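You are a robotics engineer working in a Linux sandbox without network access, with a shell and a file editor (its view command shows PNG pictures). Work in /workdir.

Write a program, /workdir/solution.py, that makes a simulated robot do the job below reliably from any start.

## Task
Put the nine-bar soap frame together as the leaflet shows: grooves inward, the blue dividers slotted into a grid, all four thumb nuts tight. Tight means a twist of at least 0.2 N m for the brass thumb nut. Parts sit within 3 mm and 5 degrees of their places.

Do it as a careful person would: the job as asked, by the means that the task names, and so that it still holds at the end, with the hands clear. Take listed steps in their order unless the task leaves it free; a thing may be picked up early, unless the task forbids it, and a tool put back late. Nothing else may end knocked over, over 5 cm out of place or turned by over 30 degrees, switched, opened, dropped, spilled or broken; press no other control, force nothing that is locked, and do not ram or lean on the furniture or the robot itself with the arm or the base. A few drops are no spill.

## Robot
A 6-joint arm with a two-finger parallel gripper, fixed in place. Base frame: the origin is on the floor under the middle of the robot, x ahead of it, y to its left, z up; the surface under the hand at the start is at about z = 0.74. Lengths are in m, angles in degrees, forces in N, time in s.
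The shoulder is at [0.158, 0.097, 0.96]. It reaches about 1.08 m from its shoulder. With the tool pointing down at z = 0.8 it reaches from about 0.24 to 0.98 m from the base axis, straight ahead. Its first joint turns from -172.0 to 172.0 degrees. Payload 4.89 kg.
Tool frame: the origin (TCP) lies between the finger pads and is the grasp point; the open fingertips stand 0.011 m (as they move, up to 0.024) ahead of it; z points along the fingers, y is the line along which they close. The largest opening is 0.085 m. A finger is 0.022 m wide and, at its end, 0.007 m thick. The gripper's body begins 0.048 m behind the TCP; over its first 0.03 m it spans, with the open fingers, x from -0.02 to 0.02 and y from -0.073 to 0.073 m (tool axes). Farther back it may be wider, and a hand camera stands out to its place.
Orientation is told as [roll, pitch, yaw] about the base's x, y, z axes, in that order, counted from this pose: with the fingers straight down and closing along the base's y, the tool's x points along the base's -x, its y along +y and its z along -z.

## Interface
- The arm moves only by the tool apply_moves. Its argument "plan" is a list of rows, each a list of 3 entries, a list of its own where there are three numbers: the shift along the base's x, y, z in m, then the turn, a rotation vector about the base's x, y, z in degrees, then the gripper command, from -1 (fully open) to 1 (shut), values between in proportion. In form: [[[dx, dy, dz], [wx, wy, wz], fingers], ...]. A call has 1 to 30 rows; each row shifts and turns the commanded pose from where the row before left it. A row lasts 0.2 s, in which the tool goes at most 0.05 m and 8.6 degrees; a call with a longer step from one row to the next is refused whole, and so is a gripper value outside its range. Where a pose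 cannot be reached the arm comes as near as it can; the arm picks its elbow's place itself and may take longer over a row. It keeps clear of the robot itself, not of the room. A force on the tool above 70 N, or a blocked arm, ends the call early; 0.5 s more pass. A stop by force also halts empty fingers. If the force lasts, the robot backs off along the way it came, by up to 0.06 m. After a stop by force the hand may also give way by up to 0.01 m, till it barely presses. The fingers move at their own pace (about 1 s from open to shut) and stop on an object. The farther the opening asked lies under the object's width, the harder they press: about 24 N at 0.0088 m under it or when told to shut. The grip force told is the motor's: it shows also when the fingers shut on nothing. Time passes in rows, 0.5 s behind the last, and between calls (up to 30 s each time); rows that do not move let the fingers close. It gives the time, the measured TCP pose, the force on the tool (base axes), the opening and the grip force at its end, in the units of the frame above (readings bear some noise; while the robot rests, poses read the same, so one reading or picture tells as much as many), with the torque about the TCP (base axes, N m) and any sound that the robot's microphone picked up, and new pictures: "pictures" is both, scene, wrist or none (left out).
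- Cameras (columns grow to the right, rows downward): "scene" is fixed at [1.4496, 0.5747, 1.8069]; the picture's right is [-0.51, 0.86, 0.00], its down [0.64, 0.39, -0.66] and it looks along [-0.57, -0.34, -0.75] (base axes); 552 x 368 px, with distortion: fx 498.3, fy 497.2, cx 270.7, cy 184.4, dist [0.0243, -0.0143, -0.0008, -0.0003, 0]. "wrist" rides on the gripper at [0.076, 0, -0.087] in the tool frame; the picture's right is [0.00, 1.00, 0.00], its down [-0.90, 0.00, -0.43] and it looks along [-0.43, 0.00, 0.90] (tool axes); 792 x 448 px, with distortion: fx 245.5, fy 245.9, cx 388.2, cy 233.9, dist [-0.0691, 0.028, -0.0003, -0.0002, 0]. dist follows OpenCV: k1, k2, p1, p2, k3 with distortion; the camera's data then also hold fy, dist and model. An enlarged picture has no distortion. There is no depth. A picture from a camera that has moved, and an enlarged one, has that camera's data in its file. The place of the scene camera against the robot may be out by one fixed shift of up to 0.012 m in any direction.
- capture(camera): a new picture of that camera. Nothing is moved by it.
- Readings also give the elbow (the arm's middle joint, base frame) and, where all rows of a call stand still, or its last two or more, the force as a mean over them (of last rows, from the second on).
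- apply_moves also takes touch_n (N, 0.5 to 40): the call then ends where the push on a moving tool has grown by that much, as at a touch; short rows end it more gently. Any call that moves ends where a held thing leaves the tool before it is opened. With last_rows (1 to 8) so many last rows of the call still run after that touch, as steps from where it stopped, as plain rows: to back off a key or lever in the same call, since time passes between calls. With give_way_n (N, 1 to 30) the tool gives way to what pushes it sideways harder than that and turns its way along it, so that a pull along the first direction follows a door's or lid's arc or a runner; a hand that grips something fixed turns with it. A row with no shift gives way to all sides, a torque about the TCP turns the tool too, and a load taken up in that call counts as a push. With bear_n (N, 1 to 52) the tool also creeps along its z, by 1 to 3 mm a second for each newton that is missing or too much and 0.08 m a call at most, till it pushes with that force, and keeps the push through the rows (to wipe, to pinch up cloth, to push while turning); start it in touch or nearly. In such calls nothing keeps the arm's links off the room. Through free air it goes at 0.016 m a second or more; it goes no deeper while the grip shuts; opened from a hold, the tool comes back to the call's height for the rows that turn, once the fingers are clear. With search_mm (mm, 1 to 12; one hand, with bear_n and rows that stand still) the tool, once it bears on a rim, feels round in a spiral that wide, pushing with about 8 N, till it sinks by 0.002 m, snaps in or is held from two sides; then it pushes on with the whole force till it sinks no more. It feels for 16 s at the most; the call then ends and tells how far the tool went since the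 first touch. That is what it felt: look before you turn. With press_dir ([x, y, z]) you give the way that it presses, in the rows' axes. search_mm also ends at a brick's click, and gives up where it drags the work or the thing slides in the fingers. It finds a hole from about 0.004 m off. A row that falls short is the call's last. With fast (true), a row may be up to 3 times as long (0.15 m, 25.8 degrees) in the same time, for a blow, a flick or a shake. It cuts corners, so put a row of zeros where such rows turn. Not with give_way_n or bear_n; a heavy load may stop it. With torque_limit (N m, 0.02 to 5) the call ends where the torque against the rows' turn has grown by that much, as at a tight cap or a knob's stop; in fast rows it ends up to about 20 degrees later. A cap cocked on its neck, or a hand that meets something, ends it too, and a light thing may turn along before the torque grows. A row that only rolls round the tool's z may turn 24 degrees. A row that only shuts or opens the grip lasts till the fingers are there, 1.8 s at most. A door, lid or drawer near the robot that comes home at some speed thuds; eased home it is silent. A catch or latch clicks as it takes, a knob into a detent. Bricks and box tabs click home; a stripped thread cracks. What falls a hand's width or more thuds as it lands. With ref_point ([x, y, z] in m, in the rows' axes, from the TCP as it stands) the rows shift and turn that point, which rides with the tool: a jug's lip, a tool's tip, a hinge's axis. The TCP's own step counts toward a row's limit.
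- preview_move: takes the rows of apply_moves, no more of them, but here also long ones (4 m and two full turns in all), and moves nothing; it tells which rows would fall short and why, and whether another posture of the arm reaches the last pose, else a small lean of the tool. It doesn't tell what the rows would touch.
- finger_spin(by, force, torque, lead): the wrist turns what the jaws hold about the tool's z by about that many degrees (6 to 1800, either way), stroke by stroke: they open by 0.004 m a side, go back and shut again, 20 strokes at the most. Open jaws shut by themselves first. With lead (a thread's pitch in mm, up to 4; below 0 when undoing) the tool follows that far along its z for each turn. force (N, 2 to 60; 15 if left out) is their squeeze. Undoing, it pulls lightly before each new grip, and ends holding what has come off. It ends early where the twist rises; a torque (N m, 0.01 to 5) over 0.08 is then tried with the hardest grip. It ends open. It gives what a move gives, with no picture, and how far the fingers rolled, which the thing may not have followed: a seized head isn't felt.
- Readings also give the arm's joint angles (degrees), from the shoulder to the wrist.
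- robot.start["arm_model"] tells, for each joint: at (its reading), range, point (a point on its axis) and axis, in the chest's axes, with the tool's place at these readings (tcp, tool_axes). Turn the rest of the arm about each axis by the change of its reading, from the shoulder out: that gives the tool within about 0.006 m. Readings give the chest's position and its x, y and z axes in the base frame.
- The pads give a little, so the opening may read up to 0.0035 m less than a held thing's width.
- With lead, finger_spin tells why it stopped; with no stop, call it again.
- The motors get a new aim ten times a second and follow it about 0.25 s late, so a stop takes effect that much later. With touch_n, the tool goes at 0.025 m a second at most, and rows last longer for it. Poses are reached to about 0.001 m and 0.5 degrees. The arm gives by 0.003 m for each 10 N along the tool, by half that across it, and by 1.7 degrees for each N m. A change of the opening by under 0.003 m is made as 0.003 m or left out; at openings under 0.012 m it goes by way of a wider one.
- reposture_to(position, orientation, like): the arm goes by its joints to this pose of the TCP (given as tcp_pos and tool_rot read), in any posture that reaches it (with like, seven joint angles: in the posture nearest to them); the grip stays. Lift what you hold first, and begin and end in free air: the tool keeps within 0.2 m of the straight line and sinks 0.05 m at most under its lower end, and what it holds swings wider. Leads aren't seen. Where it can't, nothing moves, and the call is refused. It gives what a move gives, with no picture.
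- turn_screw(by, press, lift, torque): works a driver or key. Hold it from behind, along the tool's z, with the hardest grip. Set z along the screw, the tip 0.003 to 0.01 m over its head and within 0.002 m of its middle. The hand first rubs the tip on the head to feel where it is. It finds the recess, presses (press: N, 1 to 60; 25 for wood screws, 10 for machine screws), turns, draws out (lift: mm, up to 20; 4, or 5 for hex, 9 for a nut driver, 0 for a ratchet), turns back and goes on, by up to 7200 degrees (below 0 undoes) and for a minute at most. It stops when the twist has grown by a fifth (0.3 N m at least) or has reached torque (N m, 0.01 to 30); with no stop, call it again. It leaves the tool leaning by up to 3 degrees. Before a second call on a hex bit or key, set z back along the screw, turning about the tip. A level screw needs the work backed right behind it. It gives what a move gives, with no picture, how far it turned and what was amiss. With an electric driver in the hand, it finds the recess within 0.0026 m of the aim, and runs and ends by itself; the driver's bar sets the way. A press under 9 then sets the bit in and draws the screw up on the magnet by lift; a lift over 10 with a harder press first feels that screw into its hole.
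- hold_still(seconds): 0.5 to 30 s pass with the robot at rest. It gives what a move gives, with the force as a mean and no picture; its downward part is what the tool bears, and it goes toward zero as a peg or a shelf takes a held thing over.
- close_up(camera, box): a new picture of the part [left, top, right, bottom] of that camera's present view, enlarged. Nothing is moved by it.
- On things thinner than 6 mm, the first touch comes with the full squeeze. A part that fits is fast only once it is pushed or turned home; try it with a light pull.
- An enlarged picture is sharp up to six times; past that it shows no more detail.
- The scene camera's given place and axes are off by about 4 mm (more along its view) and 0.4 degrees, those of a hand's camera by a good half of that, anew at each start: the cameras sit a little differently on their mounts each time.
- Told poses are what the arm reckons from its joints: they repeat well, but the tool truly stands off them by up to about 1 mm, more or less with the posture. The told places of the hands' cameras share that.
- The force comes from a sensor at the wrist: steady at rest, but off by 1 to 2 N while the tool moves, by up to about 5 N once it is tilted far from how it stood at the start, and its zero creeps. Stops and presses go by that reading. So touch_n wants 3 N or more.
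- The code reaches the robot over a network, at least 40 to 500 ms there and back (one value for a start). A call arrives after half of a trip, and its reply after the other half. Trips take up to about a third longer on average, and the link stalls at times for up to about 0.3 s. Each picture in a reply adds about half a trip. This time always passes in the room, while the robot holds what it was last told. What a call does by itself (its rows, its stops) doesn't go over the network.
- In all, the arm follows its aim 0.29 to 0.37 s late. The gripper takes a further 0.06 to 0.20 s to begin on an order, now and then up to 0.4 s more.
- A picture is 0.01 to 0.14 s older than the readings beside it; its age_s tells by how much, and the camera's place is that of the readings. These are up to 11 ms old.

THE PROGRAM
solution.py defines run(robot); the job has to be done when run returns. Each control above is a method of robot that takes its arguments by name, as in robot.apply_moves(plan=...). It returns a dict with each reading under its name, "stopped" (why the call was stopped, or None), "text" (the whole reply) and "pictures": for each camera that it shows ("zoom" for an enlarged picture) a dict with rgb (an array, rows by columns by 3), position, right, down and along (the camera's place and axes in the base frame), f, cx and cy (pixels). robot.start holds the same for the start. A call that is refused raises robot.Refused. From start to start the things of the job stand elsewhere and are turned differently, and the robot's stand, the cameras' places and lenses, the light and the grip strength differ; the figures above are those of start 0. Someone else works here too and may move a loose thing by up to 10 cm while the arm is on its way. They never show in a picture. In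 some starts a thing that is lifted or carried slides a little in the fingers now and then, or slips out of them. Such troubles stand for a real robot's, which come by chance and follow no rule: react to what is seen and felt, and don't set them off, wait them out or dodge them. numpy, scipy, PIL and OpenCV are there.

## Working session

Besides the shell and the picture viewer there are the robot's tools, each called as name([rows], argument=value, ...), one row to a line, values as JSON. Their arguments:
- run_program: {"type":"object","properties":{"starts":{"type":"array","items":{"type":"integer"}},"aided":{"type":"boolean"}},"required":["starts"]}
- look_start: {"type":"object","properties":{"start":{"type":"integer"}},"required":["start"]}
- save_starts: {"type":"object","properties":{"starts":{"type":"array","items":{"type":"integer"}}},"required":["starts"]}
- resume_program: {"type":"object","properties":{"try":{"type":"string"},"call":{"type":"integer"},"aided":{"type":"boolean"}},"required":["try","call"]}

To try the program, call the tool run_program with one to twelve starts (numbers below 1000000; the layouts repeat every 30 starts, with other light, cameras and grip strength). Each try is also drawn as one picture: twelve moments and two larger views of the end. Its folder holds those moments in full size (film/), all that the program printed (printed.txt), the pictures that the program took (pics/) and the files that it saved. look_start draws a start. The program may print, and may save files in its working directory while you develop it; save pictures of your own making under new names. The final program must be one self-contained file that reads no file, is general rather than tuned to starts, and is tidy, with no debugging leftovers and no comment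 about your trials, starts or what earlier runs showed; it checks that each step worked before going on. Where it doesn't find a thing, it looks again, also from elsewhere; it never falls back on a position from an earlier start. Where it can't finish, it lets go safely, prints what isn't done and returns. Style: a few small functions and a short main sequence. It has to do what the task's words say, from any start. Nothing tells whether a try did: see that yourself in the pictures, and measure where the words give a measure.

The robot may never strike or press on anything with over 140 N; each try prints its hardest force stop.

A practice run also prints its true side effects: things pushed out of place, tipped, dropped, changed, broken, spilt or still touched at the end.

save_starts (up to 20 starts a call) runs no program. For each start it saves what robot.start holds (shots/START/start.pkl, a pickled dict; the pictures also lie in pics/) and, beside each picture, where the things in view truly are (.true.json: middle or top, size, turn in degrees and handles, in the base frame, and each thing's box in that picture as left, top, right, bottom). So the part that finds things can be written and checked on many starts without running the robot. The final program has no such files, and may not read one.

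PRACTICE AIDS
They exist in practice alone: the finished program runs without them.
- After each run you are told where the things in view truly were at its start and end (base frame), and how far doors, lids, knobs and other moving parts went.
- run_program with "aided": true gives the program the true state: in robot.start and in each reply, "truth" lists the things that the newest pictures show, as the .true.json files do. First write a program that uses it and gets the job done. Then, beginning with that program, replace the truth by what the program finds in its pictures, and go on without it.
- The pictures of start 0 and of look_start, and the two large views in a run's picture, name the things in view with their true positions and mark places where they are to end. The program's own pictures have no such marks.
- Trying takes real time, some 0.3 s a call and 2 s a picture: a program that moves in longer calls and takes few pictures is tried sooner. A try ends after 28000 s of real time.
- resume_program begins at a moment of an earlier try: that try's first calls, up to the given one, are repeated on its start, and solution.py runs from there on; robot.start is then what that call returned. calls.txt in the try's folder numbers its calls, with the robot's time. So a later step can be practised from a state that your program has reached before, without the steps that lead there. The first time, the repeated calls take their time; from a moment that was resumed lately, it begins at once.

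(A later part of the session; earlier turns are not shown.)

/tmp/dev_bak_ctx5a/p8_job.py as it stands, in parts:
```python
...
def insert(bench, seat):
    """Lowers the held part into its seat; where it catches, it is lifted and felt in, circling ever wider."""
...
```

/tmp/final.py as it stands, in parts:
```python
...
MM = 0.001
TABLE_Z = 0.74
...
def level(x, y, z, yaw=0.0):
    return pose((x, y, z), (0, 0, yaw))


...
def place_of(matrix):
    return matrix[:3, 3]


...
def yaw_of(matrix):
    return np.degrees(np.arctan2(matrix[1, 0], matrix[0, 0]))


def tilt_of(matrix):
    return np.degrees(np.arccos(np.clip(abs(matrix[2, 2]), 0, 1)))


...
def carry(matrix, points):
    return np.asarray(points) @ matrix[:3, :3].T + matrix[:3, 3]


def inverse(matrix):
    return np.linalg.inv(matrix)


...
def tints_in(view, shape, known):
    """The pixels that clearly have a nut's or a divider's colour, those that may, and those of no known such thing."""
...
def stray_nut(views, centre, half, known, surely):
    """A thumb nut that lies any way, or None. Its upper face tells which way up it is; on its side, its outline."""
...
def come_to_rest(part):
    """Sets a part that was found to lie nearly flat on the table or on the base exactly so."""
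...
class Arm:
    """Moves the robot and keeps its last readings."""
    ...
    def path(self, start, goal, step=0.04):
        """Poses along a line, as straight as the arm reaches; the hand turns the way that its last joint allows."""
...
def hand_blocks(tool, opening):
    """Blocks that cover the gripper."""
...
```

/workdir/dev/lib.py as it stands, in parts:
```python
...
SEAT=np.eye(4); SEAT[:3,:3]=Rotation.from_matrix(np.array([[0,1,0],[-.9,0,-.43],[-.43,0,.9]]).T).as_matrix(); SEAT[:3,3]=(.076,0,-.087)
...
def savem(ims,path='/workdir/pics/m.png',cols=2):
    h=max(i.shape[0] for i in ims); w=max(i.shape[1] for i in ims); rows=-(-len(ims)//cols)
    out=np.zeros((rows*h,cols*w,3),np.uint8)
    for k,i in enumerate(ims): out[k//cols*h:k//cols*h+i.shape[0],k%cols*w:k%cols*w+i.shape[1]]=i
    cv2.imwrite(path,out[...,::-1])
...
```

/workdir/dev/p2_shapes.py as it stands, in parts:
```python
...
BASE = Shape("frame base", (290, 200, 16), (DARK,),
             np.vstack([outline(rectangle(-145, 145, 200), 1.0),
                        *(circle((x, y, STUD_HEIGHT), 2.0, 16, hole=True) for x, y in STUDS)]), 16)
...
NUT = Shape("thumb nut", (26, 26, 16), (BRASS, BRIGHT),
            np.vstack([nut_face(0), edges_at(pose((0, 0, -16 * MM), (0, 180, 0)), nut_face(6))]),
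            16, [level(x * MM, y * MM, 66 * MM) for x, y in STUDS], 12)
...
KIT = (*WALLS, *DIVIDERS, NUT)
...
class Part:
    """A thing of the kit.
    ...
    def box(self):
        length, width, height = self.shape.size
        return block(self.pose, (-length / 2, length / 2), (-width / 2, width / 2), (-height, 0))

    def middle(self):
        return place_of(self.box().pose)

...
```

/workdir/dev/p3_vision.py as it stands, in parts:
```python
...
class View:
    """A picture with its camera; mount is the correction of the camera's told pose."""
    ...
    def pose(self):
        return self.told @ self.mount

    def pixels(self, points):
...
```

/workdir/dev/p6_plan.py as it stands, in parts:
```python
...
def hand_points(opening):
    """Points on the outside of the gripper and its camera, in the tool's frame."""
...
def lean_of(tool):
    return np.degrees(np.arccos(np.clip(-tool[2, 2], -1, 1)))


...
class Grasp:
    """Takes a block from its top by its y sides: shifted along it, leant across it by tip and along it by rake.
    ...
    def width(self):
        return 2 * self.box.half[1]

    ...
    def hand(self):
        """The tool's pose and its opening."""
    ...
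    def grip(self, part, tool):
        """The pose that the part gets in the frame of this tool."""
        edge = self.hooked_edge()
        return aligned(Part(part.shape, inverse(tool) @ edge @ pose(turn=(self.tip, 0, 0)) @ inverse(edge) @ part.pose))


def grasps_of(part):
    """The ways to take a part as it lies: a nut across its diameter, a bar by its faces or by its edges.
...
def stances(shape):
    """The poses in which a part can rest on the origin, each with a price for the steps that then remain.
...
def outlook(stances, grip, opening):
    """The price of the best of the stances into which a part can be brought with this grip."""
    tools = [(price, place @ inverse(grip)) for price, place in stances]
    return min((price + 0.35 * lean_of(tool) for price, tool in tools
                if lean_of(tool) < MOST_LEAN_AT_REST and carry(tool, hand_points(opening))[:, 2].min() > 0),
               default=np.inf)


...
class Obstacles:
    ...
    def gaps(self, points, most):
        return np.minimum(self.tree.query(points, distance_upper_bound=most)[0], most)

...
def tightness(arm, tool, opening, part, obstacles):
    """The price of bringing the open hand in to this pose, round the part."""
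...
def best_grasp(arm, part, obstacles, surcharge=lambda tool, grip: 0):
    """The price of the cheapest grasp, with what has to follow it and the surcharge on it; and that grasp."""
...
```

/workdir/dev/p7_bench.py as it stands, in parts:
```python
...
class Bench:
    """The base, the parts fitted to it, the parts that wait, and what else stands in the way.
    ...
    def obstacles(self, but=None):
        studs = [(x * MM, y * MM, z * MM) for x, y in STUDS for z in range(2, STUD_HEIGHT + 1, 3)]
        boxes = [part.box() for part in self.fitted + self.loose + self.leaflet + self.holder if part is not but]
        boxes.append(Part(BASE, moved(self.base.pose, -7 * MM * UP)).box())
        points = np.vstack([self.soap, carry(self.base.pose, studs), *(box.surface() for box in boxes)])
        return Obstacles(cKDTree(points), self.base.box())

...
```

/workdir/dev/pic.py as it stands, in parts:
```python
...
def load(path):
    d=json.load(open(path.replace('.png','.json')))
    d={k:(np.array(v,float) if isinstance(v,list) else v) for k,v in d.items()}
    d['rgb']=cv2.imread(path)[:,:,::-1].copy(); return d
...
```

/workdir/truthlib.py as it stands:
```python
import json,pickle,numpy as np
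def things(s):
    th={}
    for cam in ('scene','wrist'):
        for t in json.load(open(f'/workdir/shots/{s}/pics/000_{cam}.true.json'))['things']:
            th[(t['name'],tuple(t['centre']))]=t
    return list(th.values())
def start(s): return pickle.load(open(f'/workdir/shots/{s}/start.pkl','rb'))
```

```bash
cd /workdir/dev; cat p6_plan.py; cat p2_shapes.py
```

```text
# ---------------------------------------------------------------- choosing a grasp

LIFT = 0.065
PAD, PLAY = 11, 6  # mm: half the width of a finger, and the room between an open finger and the part
MOST_LEAN, MOST_LEAN_AT_REST, MOST_LEAN_TO_FIT = 72, 62, 36


def fingertip(gap):
    """How far (mm) the fingertips stand ahead of the TCP when each is this far from the middle."""
    return np.sqrt(57 ** 2 - (gap - 5) ** 2) - 32.5


@lru_cache
def hand_points(opening):
    """Points on the outside of the gripper and its camera, in the tool's frame."""
    gap = opening / MM / 2
    tip = fingertip(gap)
    finger = through([(PAD, gap, tip), (PAD, gap + 7, tip), (PAD, gap + 13, tip - 37), (20, gap + 31, tip - 48),
                      (20, gap + 31, tip - 58), (20, 68, -75), (38, 45, -95)], 4)
    outline = np.vstack([finger, through([(20, gap + 13, -48), (20, 0, -48), (38, 0, -85)], 6)])
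    camera = list(product(range(56, 100, 8), range(-32, 40, 8), [-72]))
    return np.vstack([camera, *(outline * (x, y, 1) for x in (-1, -0.5, 0, 0.5, 1) for y in (-1, 1))]) * MM


def backed(tool, distance):
    return tool @ pose((0, 0, -distance))


def lean_of(tool):
    return np.degrees(np.arccos(np.clip(-tool[2, 2], -1, 1)))


def aligned(part):
    """How shut fingers hold a part that has this pose in the tool's frame: centred, and flat between the pads."""
    if part.shape is NUT:
        part = part.flipped((0, 0, np.degrees(np.arctan2(-part.pose[1, 0], part.pose[1, 1]))))
    axis = np.abs(part.pose[1, :3]).argmax()
    turn = np.degrees(np.cross(part.pose[:3, axis] * np.sign(part.pose[1, axis]), (0, 1, 0)))
    return pose(part.middle() * (1, 0, 1), turn) @ pose(-part.middle()) @ part.pose


@dataclass
class Grasp:
    """Takes a block from its top by its y sides: shifted along it, leant across it by tip and along it by rake.

    A tipped grasp hooks the block's upper edge, and the closing fingers roll the block into line with them.
    """
    box: Box
    along: float
    tip: float
    rake: float

    def lean(self):
        tip, rake = np.radians([self.tip, self.rake])
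        backward = np.sin(rake), -np.cos(rake) * np.sin(tip), np.cos(rake) * np.cos(tip)
        return np.degrees(np.arccos(np.clip(self.box.pose[2, :3] @ backward, -1, 1)))

    def effort(self):
        return 0.65 * abs(self.tip) + 0.35 * self.lean() + 0.2 * abs(self.along)

    def width(self):
        return 2 * self.box.half[1]

    def hooked_edge(self):
        return self.box.pose @ pose(self.box.half * (0, np.copysign(1, self.tip), 1) + (self.along * MM, 0, 0))

    def hand(self):
        """The tool's pose and its opening."""
        _, width, height = 2 * self.box.half / MM
        angles = np.radians(np.abs([self.tip, self.rake]))
        (cos_tip, cos_rake), (sin_tip, sin_rake) = np.cos(angles), np.sin(angles)
        depth = min(31 - 0.3 * abs(self.tip), max(height - 3, 2) * cos_tip - (width + PLAY + 7 * cos_tip) * sin_tip)
        gap = ((width + PLAY + depth * sin_tip) / cos_tip + PLAY) / 2
        pads = np.array([0, -np.copysign(gap - PLAY, self.tip), PAD * (cos_rake + sin_rake) - depth]) * MM
        tool = self.hooked_edge() @ pose(turn=(self.tip, 0, 0)) @ pose(pads, (0, self.rake, 0)) @ POINTING_DOWN
        return backed(tool, (fingertip(gap) - PAD) * MM), 2 * gap * MM

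    def grip(self, part, tool):
        """The pose that the part gets in the frame of this tool."""
        edge = self.hooked_edge()
        return aligned(Part(part.shape, inverse(tool) @ edge @ pose(turn=(self.tip, 0, 0)) @ inverse(edge) @ part.pose))


def grasps_of(part):
    """The ways to take a part as it lies: a nut across its diameter, a bar by its faces or by its edges.

    Only the corners of the pads get a hold on the thin edges of a divider.
    """
    if part.shape is NUT:
        (x, y, _), tilt = part.pose[:3, 2], tilt_of(part.pose)
        yaws = np.degrees(np.arctan2(y, x)) + (np.arange(0, 360, 15) if tilt < 8 else np.array([0, 180]))
        half = part.box().half + 5 * MM * np.sin(np.radians(tilt)) * UP
        return [Grasp(Box(level(*part.middle(), yaw), half), along, 0, rake)
                for yaw, along, rake in product(yaws, (0,) if tilt < 8 else (-8, 0, 8), range(-60, 61, 5))]
    grasps = []
    for roll, yaw in product((0, 90, 180, -90), (0, 180)):
        box = part.box().turned((roll, 0, 0)).turned((0, 0, yaw))
        by_faces, faces_up = roll % 180 == 0, box.pose[2, 2] > 0.8
        alongs, tips, rakes = range(-45, 46, 15), [0], range(-48, 49, 6)
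        if part.shape in DIVIDERS:
            alongs = (-15, 50, -55, 85, -85) if part.shape is LONG_DIVIDER else (0, -52, 52)
            if by_faces:
                tips, rakes = ([0], range(-21, 22, 3)) if faces_up else (range(-50, 51, 5), [0])
            else:
                rakes = [rake for rake in rakes if abs(rake) >= 18]
        elif by_faces and faces_up:
            tips, rakes = range(-44, 45, 4), range(-30, 31, 6)
        elif part.shape in WALLS:
            tips = (-8, -4, 0, 4, 8)
        grasps += [Grasp(box, *choice) for choice in product(alongs, tips, rakes)]
    return [grasp for grasp in grasps if grasp.lean() < MOST_LEAN]


def stances(shape):
    """The poses in which a part can rest on the origin, each with a price for the steps that then remain.

    A regrasp turns a part by a quarter: a wall from flat to on end to upright, a nut from upside down to
    its side, where it is let go just over the table, to upright. A divider that lies flat on a narrow ledge
    can be scooped up by its faces.
    """
    on_end, flat = [(0, 90, 0), (0, -90, 0)], [(90, 0, 0), (-90, 0, 0)]
    nearer, farther = (on_end, flat) if shape in WALLS else (on_end, [(0, 180, 0)]) if shape is NUT else (flat, [])
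    half, found = np.multiply(shape.size, MM / 2), []
    for price, turns in ((0, [(0, 0, 0)]), (100, nearer), (200, farther)):
        drop = 3.4 * MM * (shape is NUT and price == 100)
        found += [(price, pose((np.abs(pose(turn=turn)[2, :3]) @ half + drop) * UP, turn) @ pose(half * UP))
                  for turn in turns]
    return found


def outlook(stances, grip, opening):
    """The price of the best of the stances into which a part can be brought with this grip."""
    tools = [(price, place @ inverse(grip)) for price, place in stances]
    return min((price + 0.35 * lean_of(tool) for price, tool in tools
                if lean_of(tool) < MOST_LEAN_AT_REST and carry(tool, hand_points(opening))[:, 2].min() > 0),
               default=np.inf)


@dataclass
class Obstacles:
    """A tree of points on the things to keep away from, and the base, which like the table may be all but touched."""
    tree: cKDTree
    base: Box

    def gaps(self, points, most):
        return np.minimum(self.tree.query(points, distance_upper_bound=most)[0], most)

    def room(self, arm, tool, opening):
        """How far the hand and the wrist keep from them."""
        hand, links = carry(tool, hand_points(opening)), arm.posture(tool).links
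        return min(self.gaps(hand, 0.02).min(), 3 * min(hand[:, 2].min() - TABLE_Z, self.base.distance(hand).min()),
                   self.gaps(links, 0.07).min() - LINK_RADIUS - 5 * MM)


def tightness(arm, tool, opening, part, obstacles):
    """The price of bringing the open hand in to this pose, round the part."""
    tools = [backed(tool, distance) for distance in (0, 0.015, 0.035, LIFT)]
    if not all(arm.posture(tool).is_possible() for tool in tools):
        return np.inf
    if part.shape is not NUT and part.box().distance(carry(tool, hand_points(opening))).min() < 3 * MM:
        return np.inf
    room = min(obstacles.room(arm, tool, opening) for tool in tools) / MM
    tightness.room = room  #DBG
    return 0.5 * max(12 - room, 0) + 10 * max(6 - room, 0) if room > 1.5 else np.inf


def cheapest_first(offers):
    """The choices among these pairs of a price and a choice that are possible at all, by their price."""
    return [choice for price, choice in sorted(offers, key=lambda offer: offer[0]) if price < np.inf]


def best_grasp(arm, part, obstacles, surcharge=lambda tool, grip: 0):
    """The price of the cheapest grasp, with what has to follow it and the surcharge on it; and that grasp."""
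    least, best, rests = np.inf, None, stances(part.shape)
    for grasp in sorted(grasps_of(part), key=Grasp.effort):
        if grasp.effort() >= least:
            break
        tool, opening = grasp.hand()
        grip = grasp.grip(part, tool)
        price = grasp.effort() + outlook(rests, grip, grasp.width() + 2 * PLAY * MM)
        if price < least:
            price += tightness(arm, tool, opening, part, obstacles)
        if price < least and (price := price + surcharge(tool, grip)) < least:
            least, best = price, grasp
            best.room, best.cost = tightness.room, price  #DBG
    return least, best


def fingertips_on(spot, yaw, lean):
    """The pose in which the lowest edge of the shut fingers lies on this spot."""
    tool = hand_down((0, 0, 0), yaw, lean)
    points = carry(tool, hand_points(0))
    return moved(tool, spot - points[points[:, 2] < points[:, 2].min() + 1 * MM].mean(axis=0))


def best_drag(arm, part, obstacles):
    """A pose of the shut hand just over a part, and the shift by which it is best dragged; or None."""
    points, up = part.box().surface(0.01), np.abs(part.pose[2, :3]).argmax()
    if part.shape in DIVIDERS and abs(part.pose[2, 1]) < TURNED_UP:
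        return None
    upper = points[(points - part.middle()) @ part.pose[:3, up] * part.pose[2, up] > 0]
    untouched = upper[obstacles.gaps(upper, 0.01) > 2.5 * MM]

    def room(shift):
        gaps, middle = obstacles.gaps(points + shift, 0.06), part.middle() + shift
        too_far = (max(np.linalg.norm(middle - arm.shoulder) - 0.8, 0)
                   + max(np.linalg.norm(middle - place_of(obstacles.base.pose)) - 0.22, 0))
        return 2 * min(gaps.min(), 0.02) + gaps.mean() - too_far

    def price(way):
        shifts = through([0 * way, way], 2 * MM)
        bumps = max(np.sum(obstacles.gaps(untouched + shift, 0.01) < 2 * MM) for shift in shifts)
        is_barred = bumps > 1 + len(upper) / 40
        return np.inf if is_barred else 0.01 * bumps - room(way) - room(way / 2) / 2 - room(way / 5) / 2

    alongs = (0, -0.2, 0.2, -0.4, 0.4) if up and part.shape is not NUT else (0,)
    leans = [(0, 0, 0), *(angle * way for angle in (20, 40, 55, 68) for way in compass(4))]
    touches = []
    for along, yaw, lean in product(alongs, range(0, 360, 30), leans):
        spot = carry(part.box().pose, (along * part.shape.size[0] * MM, 0, 0)) + (part.box().half[up] + 5 * MM) * UP
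        tool = fingertips_on(spot, yaw, lean)
        touches.append((100 * abs(along) + lean_of(tool) + tightness(arm, tool, 0, part, obstacles), tool))
    ways = [length * way for length in (0.02, 0.04, 0.06, 0.09)
            for way in carry(level(0, 0, 0, yaw_of(part.pose)), compass(12))]
    drags = []
    for way in cheapest_first((price(way), way) for way in ways):
        dragged = Part(part.shape, moved(part.pose, way))
        for tool in cheapest_first(touches) if len(drags) < 12 else ():
            if tightness(arm, moved(tool, way), 0, dragged, obstacles) < np.inf:
                drags.append((tool, way))
                if best_grasp(arm, dragged, obstacles)[1]:
                    return drags[-1]
                break
    return drags[0] if drags else None


# ---------------------------------------------------------------- the parts of the kit (mm)

STUDS = [(x, y) for x in (-131, 131) for y in (-88, 88)]
STUD_HEIGHT, THREAD, PITCH = 62, 6.5, 1.0
TIGHT, TIGHT_ENOUGH = 0.35, 0.21  # N m: the twist aimed at, and the least that will do
MATCH, GOOD_MATCH = 0.4, 0.75  # shares of a part's edges that a picture bears out
TURNED_UP = 0.45  # A face that looks upward by this much is lit well enough to stand out.
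BRIGHT, DARK = (0.33, 0.34, 0.33), (-0.33, -0.34, -0.33)
PALE_BLUE, BLUE = (-0.25, 0.25, 1.0), (-1.0, 0.0, 1.0)
BRASS, WOOD, PINK = (0.8, 0.5, -1.0), (1.0, 0.0, -1.0), (1.0, -2.0, 1.0)


def edge(a, b, rounding=0.0, face=UP):
    """Sample rows [point, direction, outward, face normal, rounding] of the edge from a to b.

    The face lies to the left of the edge, seen along its normal from outside.
    """
    a, b = np.array(a, float), np.array(b, float)
    count = max(4, int(np.linalg.norm(b - a) / 3))
    along = unit(b - a)
    points = a + np.linspace(0, 1, count + 2)[1:-1, None] * (b - a)
    rest = np.concatenate([along, np.cross(along, face), face, [rounding * MM]])
    return np.hstack([points * MM, np.tile(rest, (count, 1))])


def outline(corners, rounding=0.0):
    """The edges of a top face with these corners, given anticlockwise."""
    return np.vstack([edge((*a, 0), (*b, 0), rounding) for a, b in zip(corners, corners[1:] + corners[:1])])


def circle(centre, radius, count, rounding=0.0, hole=False, face=UP):
    spokes = compass(count)
    outward = -spokes if hole else spokes
    return np.hstack([(centre + radius * spokes) * MM, np.cross(face, outward), outward,
                      np.tile([*face, rounding * MM], (count, 1))])


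def strip_top(left, right, left_rounding, right_rounding):
    """The edges of a stretch of a divider's top between two chamfered ends."""
    return np.vstack([edge((left + 2, -1.5, 0), (right - 2, -1.5, 0), 0.2),
                      edge((right - 2, 1.5, 0), (left + 2, 1.5, 0), 0.2),
                      edge((right, -1.5, 0), (right, 1.5, 0), right_rounding),
                      edge((left, 1.5, 0), (left, -1.5, 0), left_rounding)])


def rectangle(left, right, width):
    return [(left, -width / 2), (right, -width / 2), (right, width / 2), (left, width / 2)]


def grooved(length, width, grooves):
    """The corners of a wall's top, with grooves (middle, width, depth) in its +y side."""
    corners = rectangle(-length / 2, length / 2, width)
    for middle, wide, deep in sorted(grooves + [(-m, w, d) for m, w, d in grooves], reverse=True):
        corners[-1:-1] = [(middle + wide / 2, width / 2), (middle + wide / 2, width / 2 - deep),
                          (middle - wide / 2, width / 2 - deep), (middle - wide / 2, width / 2)]
    return corners


def edges_at(face, edges):
    """The edge samples of a top face, moved to a face with this pose."""
    directions = [edges[:, k:k + 3] @ face[:3, :3].T for k in (3, 6, 9)]
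    return np.hstack([carry(face, edges[:, :3]), *directions, edges[:, 12:]])


def sides(length, width, height, slots=(), turn=90):
    """The edges of both broad faces. Slots are cut from the top, or with a turn of -90 from the bottom."""
    face = pose((0, 0, -height * MM / 2), (turn, 0, 0)) @ pose((0, 0, width * MM / 2))
    edges = outline(grooved(length, height, list(slots)), 0.3)
    return np.vstack([edges_at(level(0, 0, 0, yaw) @ face, edges) for yaw in (0, 180)])


def nut_face(boss):
    """The rim and the bore of a thumb nut, from a side on which its middle stands out by this much."""
    return np.vstack([circle((0, 0, -boss), 12.7, 48, 1.4), circle((0, 0, 0), 3.3, 24, hole=True)])


@dataclass(eq=False)
class Shape:
    """A kind of part.

    Each of its colours weighs the channels so that it may be brighter than what borders it. rest is the
    height of its top as it waits on the table, and entry how far it goes down from first meeting the frame.
    """
    name: str
    size: tuple
    colours: tuple
    edges: np.ndarray
    rest: float
    seats: list = ()
    entry: float = 0.0


def opposite_seats(x, y, z, yaw):
    return [level(0, 0, 0, side) @ level(x * MM, y * MM, z * MM, yaw) for side in (0, 180)]


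BASE = Shape("frame base", (290, 200, 16), (DARK,),
             np.vstack([outline(rectangle(-145, 145, 200), 1.0),
                        *(circle((x, y, STUD_HEIGHT), 2.0, 16, hole=True) for x, y in STUDS)]), 16)
LONG_WALL = Shape("long wall", (290, 20, 50), (BRIGHT,),
                  np.vstack([outline(grooved(290, 20, [(112.5, 16.5, 5), (35, 4.6, 4)]), 0.4),
                             *(circle((x, 0, 0), 3.75, 16, hole=True) for x in (-131, 131)), sides(290, 20, 50)]),
                  50, opposite_seats(0, -88, 50, 0), 62)
END_WALL = Shape("end wall", (164, 15, 50), (BRIGHT,),
                 np.vstack([outline(grooved(164, 15, [(26, 4.6, 4)]), 0.4), sides(164, 15, 50)]),
                 50, opposite_seats(112.5, 0, 50, 90), 50)
LONG_DIVIDER = Shape("long divider", (216, 3, 64), (PALE_BLUE, BLUE),
                     np.vstack([strip_top(-108, -37.3, 3, 2.2), strip_top(-32.7, 32.7, 2.2, 2.2),
                                strip_top(37.3, 108, 2.2, 3), sides(216, 3, 64, [(35, 4.6, 32)])]),
                     72, opposite_seats(0, -26, 64, 0), 50)
SHORT_DIVIDER = Shape("short divider", (162, 3, 64), (PALE_BLUE, BLUE),
                      np.vstack([strip_top(-81, 81, 3, 3), sides(162, 3, 64, [(26, 4.6, 32)], -90)]),
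                      72, opposite_seats(35, 0, 64, 90), 64)
NUT = Shape("thumb nut", (26, 26, 16), (BRASS, BRIGHT),
            np.vstack([nut_face(0), edges_at(pose((0, 0, -16 * MM), (0, 180, 0)), nut_face(6))]),
            16, [level(x * MM, y * MM, 66 * MM) for x, y in STUDS], 12)
LEAFLET_FOOT = Shape("leaflet's foot", (420, 2, 2), (BRIGHT,), edge((-210, 0, 0), (210, 0, 0)), 0)
LEAFLET = Shape("leaflet", (500, 297, 2), (), None, 0)
HOLDER_FLOOR = Shape("holder's floor", (140, 132, 8), (WOOD,), outline(rectangle(-70, 70, 132), 0.4), 8)
HOLDER_RAIL = Shape("holder's rail", (16, 132, 24), (), None, 24)
LEAFLET_SLOPE, SOAP_HEIGHT = 63, 60

WALLS, DIVIDERS = (LONG_WALL, END_WALL), (LONG_DIVIDER, SHORT_DIVIDER)
KIT = (*WALLS, *DIVIDERS, NUT)


@dataclass(eq=False)
class Part:
    """A thing of the kit.

    While it is held, grip is its pose in the tool's frame, width what it measures between the fingers, and home
    the pose it was taken from; square tells whether it stood level in them. Once fitted, seat is its pose on the base.
    """
    shape: Shape
    pose: np.ndarray
    grip: np.ndarray = None
    width: float = 0.0
    home: np.ndarray = None
    square: bool = False
    seat: np.ndarray = None
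    tight: bool = False

    def box(self):
        length, width, height = self.shape.size
        return block(self.pose, (-length / 2, length / 2), (-width / 2, width / 2), (-height, 0))

    def middle(self):
        return place_of(self.box().pose)

    def shows_a_face(self):
        return (self.shape.edges[:, 9:12] @ self.pose[2, :3]).max() > (0.99 if self.shape is NUT else TURNED_UP)

    def flipped(self, turn):
        """The part as it would be, turned about its middle."""
        middle = pose((0, 0, -self.shape.size[2] * MM / 2))
        return Part(self.shape, self.pose @ middle @ pose(turn=turn) @ inverse(middle))

    def corners(self, margin, heights=(0,)):
        """The corners of its top face, widened by the margin, at these heights over it (mm)."""
        xs, ys = ((-size / 2 - margin, size / 2 + margin) for size in self.shape.size[:2])
        return carry(self.pose, np.array(list(product(xs, ys, heights))) * MM)
```

```bash
cd /workdir/runs/038_start98/pics; python3 ../../../mont.py /workdir/pics/m.png 4 0.5 544_zoom.png 550_zoom.png 552_zoom.png 554_zoom.png 556_zoom.png 559_zoom.png 561_zoom.png 570_zoom.png 576_zoom.png 582_zoom.png 584_zoom.png 586_zoom.png; cat ../../../mont.py; cat 559_zoom.json | head -40; cat ../../../dev/lib.py; cat ../../../dev/pic.py; cat ../../../dev/p5_cam.py
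```

```text
import sys
from PIL import Image
out=sys.argv[1]; cols=int(sys.argv[2]); sc=float(sys.argv[3]); fs=sys.argv[4:]
ims=[Image.open(f).convert('RGB') for f in fs]
ims=[i.resize((int(i.width*sc),int(i.height*sc)),Image.LANCZOS) for i in ims]
w=max(i.width for i in ims);h=max(i.height for i in ims)
rows=(len(ims)+cols-1)//cols
m=Image.new('RGB',(w*cols,h*rows))
for k,i in enumerate(ims): m.paste(i,((k%cols)*w,(k//cols)*h))
m.save(out)
{"position": [0.747, 0.029, 1.1657], "right": [-0.0142, 0.9999, 0.0072], "down": [0.9012, 0.0097, 0.4332], "along": [0.4331, 0.0127, -0.9012], "f": 1248.7, "cx": 407.3, "cy": 588.9, "age_s": 0.031}import glob,os
_d=os.path.dirname(os.path.abspath(__file__))
exec(''.join(open(f).read() for f in sorted(glob.glob(_d+'/p[0-9]*.py'))))
from pic import load,save,rect,ax
def overlay(view,parts,others=(),sc=2,reach=0.7*MM):
    im=cv2.resize(view.image.astype(np.uint8),None,fx=sc,fy=sc,interpolation=cv2.INTER_CUBIC)
    for p in parts:
        oth=[*others,*(o.box() for o in parts if o is not p)]
        _,px,_=seen_edges(view,p,oth)
        if len(px)==0: continue
        m,w,*_=edge_equations(view,p,oth,reach)
        for q,ww in zip(px,w):
            cv2.circle(im,tuple(np.round(((q+.5)*sc-.5)*16).astype(int)),20,(0,255,0) if ww>.2 else (255,0,0),-1,cv2.LINE_AA,4)
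    return im
def show(T): return '%s yaw %.2f rp %s'%(np.round(place_of(T)*1000,2),yaw_of(T),np.round(turn_of(level(0,0,0,-yaw_of(T))@T)[:2],2))
def rectv(v,T,axes,xr,yr,ppm,grid=5):
    xs=np.arange(xr[0],xr[1],1/ppm); ys=np.arange(yr[0],yr[1],1/ppm)
    P=carry(T,xs[None,:,None]*np.array(axes[0])/1000+ys[:,None,None]*np.array(axes[1])/1000)
    uv=v.pixels(P).astype(np.float32)
    im=cv2.remap(v.image.astype(np.uint8),uv[...,0],uv[...,1],cv2.INTER_CUBIC)
    for x in range(int(np.ceil(xr[0]/grid))*grid,int(xr[1]),grid):
        u=int(round((x-xr[0])*ppm)); cv2.line(im,(u,0),(u,8),(255,0,0),1); cv2.putText(im,str(x),(u-8,20),0,.35,(255,0,0),1)
    for y in range(int(np.ceil(yr[0]/grid))*grid,int(yr[1]),grid):
        u=int(round((y-yr[0])*ppm)); cv2.line(im,(0,u),(8,u),(255,0,0),1); cv2.putText(im,str(y),(10,u+4),0,.35,(255,0,0),1)
    return im
np.set_printoptions(precision=2,suppress=True,linewidth=200)
def note(*a): print(*a)
SEAT=np.eye(4); SEAT[:3,:3]=Rotation.from_matrix(np.array([[0,1,0],[-.9,0,-.43],[-.43,0,.9]]).T).as_matrix(); SEAT[:3,3]=(.076,0,-.087)
def runviews(run,nums,opening=.03):
    fs=sorted(glob.glob(_d+f'/../runs/{run}/pics/*zoom.png'))
    vs=[View(load(fs[k])) for k in nums]
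    for v in vs: v.blockers=hand_blocks(v.told@inverse(SEAT),opening)
    return vs
def savem(ims,path='/workdir/pics/m.png',cols=2):
    h=max(i.shape[0] for i in ims); w=max(i.shape[1] for i in ims); rows=-(-len(ims)//cols)
    out=np.zeros((rows*h,cols*w,3),np.uint8)
    for k,i in enumerate(ims): out[k//cols*h:k//cols*h+i.shape[0],k%cols*w:k%cols*w+i.shape[1]]=i
    cv2.imwrite(path,out[...,::-1])
def trueviews(run,calls):
    """Views exactly as the program had them at these close_up calls of a logged run."""
    import json
    d=_d+f'/../runs/{run}/'; lines=[l for l in open(d+'replies.txt') if l.startswith('[')]
    log=open(d+'log.txt').read(); mount=nudge(np.array([float(x) for x in re.search(r'calibrated.*\[(.*?)\]\n',log)[1].split()]))
    def pic(f): j=json.load(open(f[:-3]+'json')); j['rgb']=cv2.imread(f)[...,::-1]; return j
    import sys; sys.path.insert(0,_d+'/..'); from truthlib import start
    st=start(int(run.split('start')[1]))
    class R: pass
    r=R(); r.start=st; arm=Arm(r); eye=Eye(arm); fs=sorted(glob.glob(d+'pics/*zoom.png')); k=0; out=[]
    for l in lines:
        n=int(l[1:l.index(']')]); m=re.search(r'tcp_pos: (\[.*?\]).*?tool_rot: (\[.*?\]).*?grip_width: ([\d.-]+)',l)
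        if m: arm.reply=dict(tcp_pos=eval(m[1]),tool_rot=eval(m[2]),grip_width=float(m[3]))
        if ' close_up ' in l[:20]:
            if n in calls:
                v=View(pic(fs[k]),mount); v.told=moved(v.told,place_of(arm.tool)-place_of(eye.tool_in(v))); v.blockers=hand_blocks(eye.tool_in(v),arm.width); v.tool=arm.tool; out.append(v)
            k+=1
    return out
import json,numpy as np,cv2
def load(path):
    d=json.load(open(path.replace('.png','.json')))
    d={k:(np.array(v,float) if isinstance(v,list) else v) for k,v in d.items()}
    d['rgb']=cv2.imread(path)[:,:,::-1].copy(); return d
def proj(c,P):
    q=np.asarray(P)-c['position']; z=q@c['along']; x=q@c['right']/z; y=q@c['down']/z
    if 'dist' in c:
        k1,k2,p1,p2,k3=c['dist']; r2=x*x+y*y; k=1+r2*(k1+r2*(k2+r2*k3))
        x,y=x*k+2*p1*x*y+p2*(r2+2*x*x), y*k+p1*(r2+2*y*y)+2*p2*x*y
    return np.stack([c['cx']+c['f']*x,c['cy']+c.get('fy',c['f'])*y],-1)
def rect(c,O,U,V,xr,yr,ppm,grid=5):
    xs=np.arange(xr[0],xr[1],1/ppm); ys=np.arange(yr[0],yr[1],1/ppm)
    P=np.array(O)+xs[None,:,None]*np.array(U)/1000+ys[:,None,None]*np.array(V)/1000
    uv=proj(c,P).astype(np.float32)
    im=cv2.remap(c['rgb'],uv[...,0],uv[...,1],cv2.INTER_CUBIC)
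    if grid:
        for x in range(int(np.ceil(xr[0]/grid))*grid,int(xr[1]),grid):
            u=int(round((x-xr[0])*ppm)); cv2.line(im,(u,0),(u,8),(255,0,0),1); cv2.putText(im,str(x),(u-8,20),0,.35,(255,0,0),1)
        for y in range(int(np.ceil(yr[0]/grid))*grid,int(yr[1]),grid):
            u=int(round((y-yr[0])*ppm)); cv2.line(im,(0,u),(8,u),(255,0,0),1); cv2.putText(im,str(y),(10,u+4),0,.35,(255,0,0),1)
    return im
def ax(yaw):
    a=np.radians(yaw); return np.array([np.cos(a),np.sin(a),0]),np.array([-np.sin(a),np.cos(a),0])
def save(p,im): cv2.imwrite(p,im[:,:,::-1])
# ---------------------------------------------------------------- the hand's camera

class Eye:
    """The camera on the hand, with the correction of its mount."""

    def __init__(self, arm):
        self.arm, self.mount = arm, np.eye(4)
        self.picture = arm.robot.start["pictures"]["wrist"]
        self.seat = inverse(arm.tool) @ View(self.picture).told

    def tool_in(self, view):
        return view.told @ inverse(self.seat)

    def look(self, points=None):
        """An enlarged picture of these points, or of all that lies ahead of the fingers."""
        height, width = self.picture["rgb"].shape[:2]
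        box = np.array([0, 0, width, 0.8 * height])
        if points is not None:
            plain = View(self.picture, self.mount)
            plain.told = self.arm.tool @ self.seat
            pixels = plain.pixels(points)
            low, high = np.clip([pixels.min(axis=0) - 12, pixels.max(axis=0) + 12], box[:2], box[2:])
            size = np.maximum(high - low, (width / 6, height / 6))
            corner = np.clip((low + high - size) / 2, 0, (width, height) - size)
            box = np.concatenate([corner, corner + size])
        reply = self.arm.robot.close_up(camera="wrist", box=[int(v) for v in box])
        view = View(reply["pictures"]["zoom"], self.mount)
        # The camera's told place is not quite in step with the tool's; what counts is the tool's.
        view.told = moved(view.told, place_of(self.arm.tool) - place_of(self.tool_in(view)))
        view.blockers = hand_blocks(self.tool_in(view), self.arm.width)
        return view


def hand_blocks(tool, opening):
    """Blocks that cover the gripper."""
    gap, tip = opening / MM / 2, 25
    blocks = [block(tool, (-24, 24), (-75, 75), (-75, -45))]
    for side in (-1, 1):
        blocks += [block(tool, (-13, 13), (side * (gap - 1), side * (gap + 11)), (-20, tip)),
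                   block(tool, (-21, 21), (side * min(gap - 1, 12), side * (gap + 42)), (-45, -14))]
    return blocks
```

View /workdir/pics/m.png

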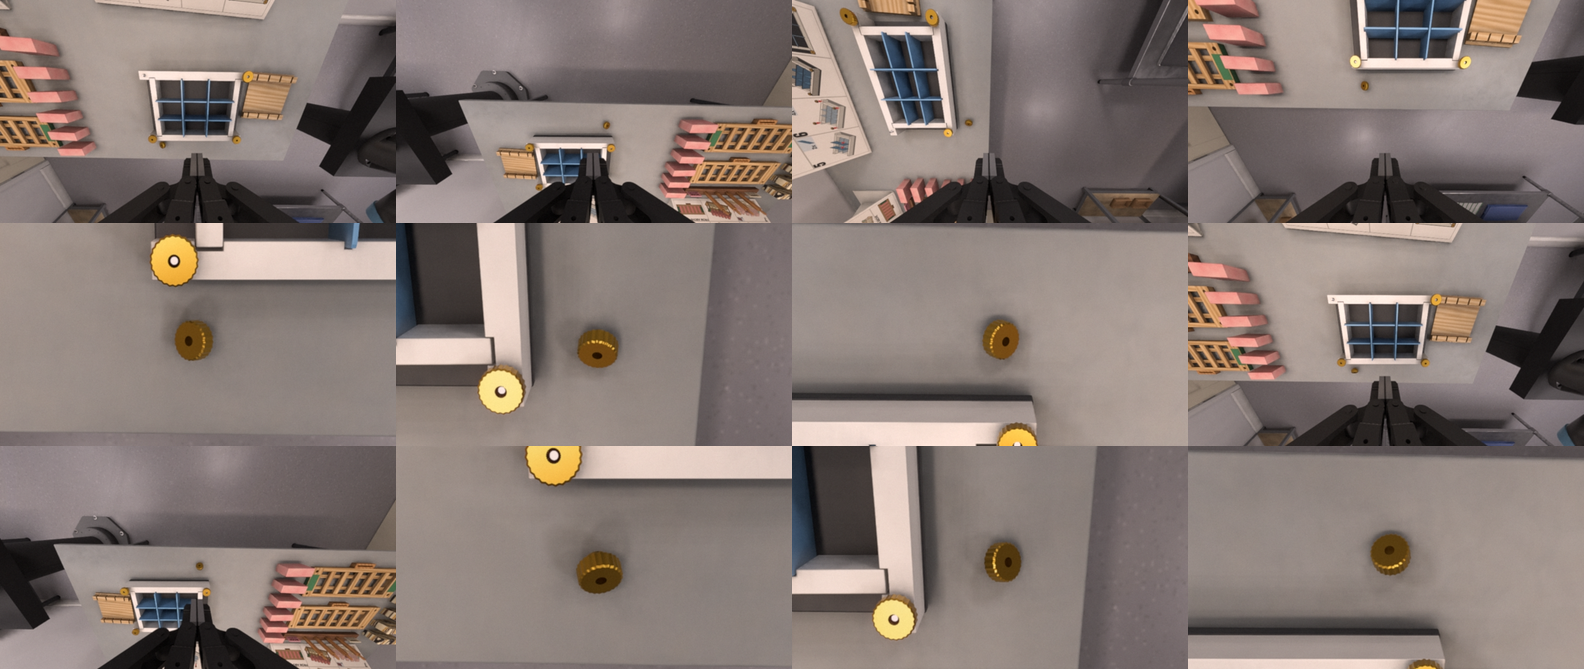

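```bash
cd /workdir/dev; cat > t29.py <<'E'
import sys; sys.path.insert(0,'..')
from lib import *; import lib
from truthlib import start
d='../runs/038_start98/pics/'
def V(*ns):
    vs=[View(load(d+'%d_zoom.png'%n)) for n in ns]
    for v in vs: v.blockers=hand_blocks(v.told@inverse(SEAT),0)
    return vs
class R: pass
r=R(); r.start=start(8); arm=Arm(r); b=Bench(r)
b.base=Part(BASE,level(.706,-.114,TABLE_Z+.016,-179))
for s in KIT:
    for seat in s.seats:
        p=Part(s,b.base.pose@seat,seat=seat)
        if s is NUT and place_of(p.pose)[0]>.8 and place_of(p.pose)[1]<-.1: continue
        b.fitted.append(p)
if __name__=='__main__':
  for ns in ((556,559,561),(582,584,586)):
    vs=V(*ns)
    p=stray_nut(vs,np.array([.814,.039,.751]),.05,b.fitted,True)
    if p is None: print('none'); continue
    print(p.middle(),tilt_of(p.pose),p.pose[:3,2]); come_to_rest(p); print(p.middle(),tilt_of(p.pose))
    print(best_grasp(arm,p,b.obstacles()))
    ims=[]
    for v in vs:
        c,t,u=tints_in(v,NUT,b.fitted); im=v.image.astype(np.uint8).copy(); im2=im.copy(); im2[t]=(0,255,0); im2[c]=(255,0,0); ims+= [np.hstack([im,im2])]
    savem(ims,'/workdir/pics/m%d.png'%ns[0],1)
E
python3 t29.py; ls ../runs/038_start98/pics | grep png | awk -F_ '$1>=586 && $1<700' | tr '\n' ' '
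```

```text
outline 128 [ 6.33  1.68  4.5  26.72 27.91 70.89]
stray nut [0.45 0.41]
stray nut [0.52 0.32]
[0.82 0.03 0.75] 36.11204930283906 [ 0.58 -0.07  0.81]
[0.82 0.03 0.75] 36.11204930283906
(inf, None)
none
586_zoom.png 588_zoom.png 590_zoom.png 592_zoom.png 594_zoom.png 597_zoom.png 599_zoom.png 601_zoom.png 603_zoom.png 605_zoom.png 607_zoom.png 609_zoom.png 611_zoom.png 613_zoom.png 615_zoom.png 617_zoom.png 619_zoom.png 621_zoom.png 623_zoom.png 625_zoom.png 627_zoom.png 629_zoom.png 631_zoom.png 633_zoom.png 635_zoom.png 637_zoom.png 639_zoom.png 642_zoom.png 644_zoom.png 646_zoom.png 648_zoom.png 650_zoom.png 652_zoom.png 654_zoom.png 656_zoom.png 658_zoom.png 660_zoom.png 662_zoom.png 664_zoom.png 666_zoom.png 668_zoom.png 670_zoom.png 672_zoom.png 674_zoom.png 676_zoom.png 678_zoom.png 680_zoom.png 682_zoom.png 684_zoom.png 686_zoom.png 689_zoom.png 691_zoom.png 693_zoom.png 695_zoom.png 697_zoom.png 699_zoom.png 
```

```bash
cd /workdir/dev; cat > t30.py <<'E'
from t29 import *
np.set_printoptions(precision=4)
vs=V(556,559,561)
p=stray_nut(vs,np.array([.814,.039,.751]),.05,b.fitted,True)
print(p.middle(),tilt_of(p.pose))
ob=b.obstacles(); rests=stances(NUT)
for g in sorted(grasps_of(p),key=Grasp.effort):
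    if g.rake%15: continue
    tool,op=g.hand(); grip=g.grip(p,tool)
    print(g.along,g.rake,round(yaw_of(g.box.pose)),'outlook %.0f'%outlook(rests,grip,g.width()+12*MM),'tight %.0f'%tightness(arm,tool,op,p,ob),'low %.1f'%((carry(tool,hand_points(op))[:,2].min()-TABLE_Z)/MM),'gap %.1f'%(ob.gaps(carry(tool,hand_points(op)),.02).min()/MM), 'lean %.0f'%lean_of(grip), op)
for n in (556,559,561,582,584,586):
    v=V(n)[0]; px=v.pixels(np.array([.814,.037,.751])).astype(int)
    image = cv2.GaussianBlur(v.image, (0, 0), 1) * v.image.mean() / np.median(v.image, axis=(0, 1))
    yellow, red, light = (image @ np.float32(w) for w in ((-1, 2, -1), (1, 0, -1), (1, 1, 1)))
    s=np.s_[px[1]-22:px[1]+22,px[0]-22:px[0]+22]
    print(n,np.percentile(yellow[s],[10,50,90]).round(),np.percentile(red[s],[10,50,90]).round(),np.percentile(light[s],[10,50,90]).round(),np.median(light))
E
python3 t30.py
```

```text
outline 128 [ 6.3274  1.6771  4.4975 26.7179 27.9075 70.8898]
stray nut [0.4517 0.408 ]
stray nut [0.5182 0.3171]
[0.8233 0.0317 0.7465] 36.11204930283906
0 0 -7 outlook 119 tight inf low -1.4 gap 0.7 lean 36 0.038
0 0 173 outlook inf tight inf low -1.4 gap 0.7 lean 36 0.038
-8 0 -7 outlook 119 tight inf low -1.4 gap 0.6 lean 36 0.038
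8 0 -7 outlook inf tight inf low -1.4 gap 0.5 lean 36 0.038
-8 0 173 outlook inf tight inf low -1.4 gap 0.5 lean 36 0.038
8 0 173 outlook inf tight inf low -1.4 gap 0.6 lean 36 0.038
0 -15 -7 outlook 114 tight inf low -1.4 gap 0.8 lean 51 0.038
0 15 -7 outlook inf tight inf low -1.4 gap 0.2 lean 21 0.038
0 -15 173 outlook inf tight inf low -1.4 gap 0.2 lean 21 0.038
0 15 173 outlook 114 tight inf low -1.4 gap 0.8 lean 51 0.038
-8 -15 -7 outlook 114 tight inf low -1.4 gap 0.2 lean 51 0.038
-8 15 -7 outlook inf tight inf low -1.4 gap 0.3 lean 21 0.038
8 -15 -7 outlook inf tight inf low -1.4 gap 0.8 lean 51 0.038
8 15 -7 outlook 7 tight inf low -1.4 gap 0.7 lean 21 0.038
-8 -15 173 outlook 7 tight inf low -1.4 gap 0.7 lean 21 0.038
-8 15 173 outlook 18 tight inf low -1.4 gap 0.8 lean 51 0.038
8 -15 173 outlook inf tight inf low -1.4 gap 0.3 lean 21 0.038
8 15 173 outlook 114 tight inf low -1.4 gap 0.2 lean 51 0.038
0 -30 -7 outlook 108 tight inf low -1.4 gap 0.8 lean 66 0.038
0 30 -7 outlook 2 tight inf low -1.4 gap 0.3 lean 6 0.038
0 -30 173 outlook 2 tight inf low -1.4 gap 0.3 lean 6 0.038
0 30 173 outlook 108 tight inf low -1.4 gap 0.8 lean 66 0.038
-8 -30 -7 outlook 108 tight inf low -1.4 gap 0.3 lean 66 0.038
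-8 30 -7 outlook inf tight inf low -1.4 gap 0.7 lean 6 0.038
8 -30 -7 outlook inf tight inf low -1.4 gap 0.9 lean 66 0.038
8 30 -7 outlook 2 tight inf low -1.4 gap 0.9 lean 6 0.038
-8 -30 173 outlook 2 tight inf low -1.4 gap 0.9 lean 6 0.038
-8 30 173 outlook inf tight inf low -1.4 gap 0.9 lean 66 0.038
8 -30 173 outlook inf tight inf low -1.4 gap 0.7 lean 6 0.038
8 30 173 outlook 108 tight inf low -1.4 gap 0.3 lean 66 0.038
0 -45 -7 outlook 103 tight inf low -1.4 gap 0.6 lean 81 0.038
0 45 -7 outlook 3 tight inf low -1.4 gap 0.9 lean 9 0.038
0 -45 173 outlook 3 tight inf low -1.4 gap 0.9 lean 9 0.038
0 45 173 outlook 103 tight inf low -1.4 gap 0.6 lean 81 0.038
-8 -45 -7 outlook 103 tight inf low -1.4 gap 0.5 lean 81 0.038
-8 45 -7 outlook inf tight inf low -1.4 gap 0.8 lean 9 0.038
8 -45 -7 outlook 103 tight inf low -1.4 gap 0.5 lean 81 0.038
8 45 -7 outlook 3 tight inf low -1.4 gap 0.7 lean 9 0.038
-8 -45 173 outlook 3 tight inf low -1.4 gap 0.7 lean 9 0.038
-8 45 173 outlook 103 tight inf low -1.4 gap 0.5 lean 81 0.038
8 -45 173 outlook inf tight inf low -1.4 gap 0.8 lean 9 0.038
8 45 173 outlook 103 tight inf low -1.4 gap 0.5 lean 81 0.038
0 -60 -7 outlook 102 tight inf low -27.7 gap 0.5 lean 96 0.038
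0 60 -7 outlook inf tight inf low -1.4 gap 1.0 lean 24 0.038
0 -60 173 outlook inf tight inf low -27.7 gap 1.0 lean 24 0.038
0 60 173 outlook 102 tight inf low -1.4 gap 0.5 lean 96 0.038
-8 -60 -7 outlook 102 tight inf low -27.7 gap 0.4 lean 96 0.038
-8 60 -7 outlook inf tight inf low -1.4 gap 0.6 lean 24 0.038
8 -60 -7 outlook 102 tight inf low -27.7 gap 0.4 lean 96 0.038
8 60 -7 outlook 8 tight inf low -1.4 gap 0.5 lean 24 0.038
-8 -60 173 outlook 8 tight inf low -27.7 gap 0.5 lean 24 0.038
-8 60 173 outlook 102 tight inf low -1.4 gap 0.4 lean 96 0.038
8 -60 173 outlook inf tight inf low -27.7 gap 0.6 lean 24 0.038
8 60 173 outlook 102 tight inf low -1.4 gap 0.4 lean 96 0.038
556 [-1. 18. 29.] [-2. 57. 87.] [185. 246. 357.] 405.9603
559 [-1.  7. 28.] [-3. 23. 73.] [174. 220. 314.] 367.21375
561 [-1.  1. 29.] [-1.  1. 77.] [200. 316. 399.] 433.47485
582 [19. 24. 37.] [ 57.  71. 102.] [138. 177. 266.] 404.31085
584 [ 3. 22. 43.] [ 8. 59. 90.] [137. 154. 312.] 358.51837
586 [15. 23. 38.] [50. 63. 92.] [150. 158. 281.] 402.8003
```

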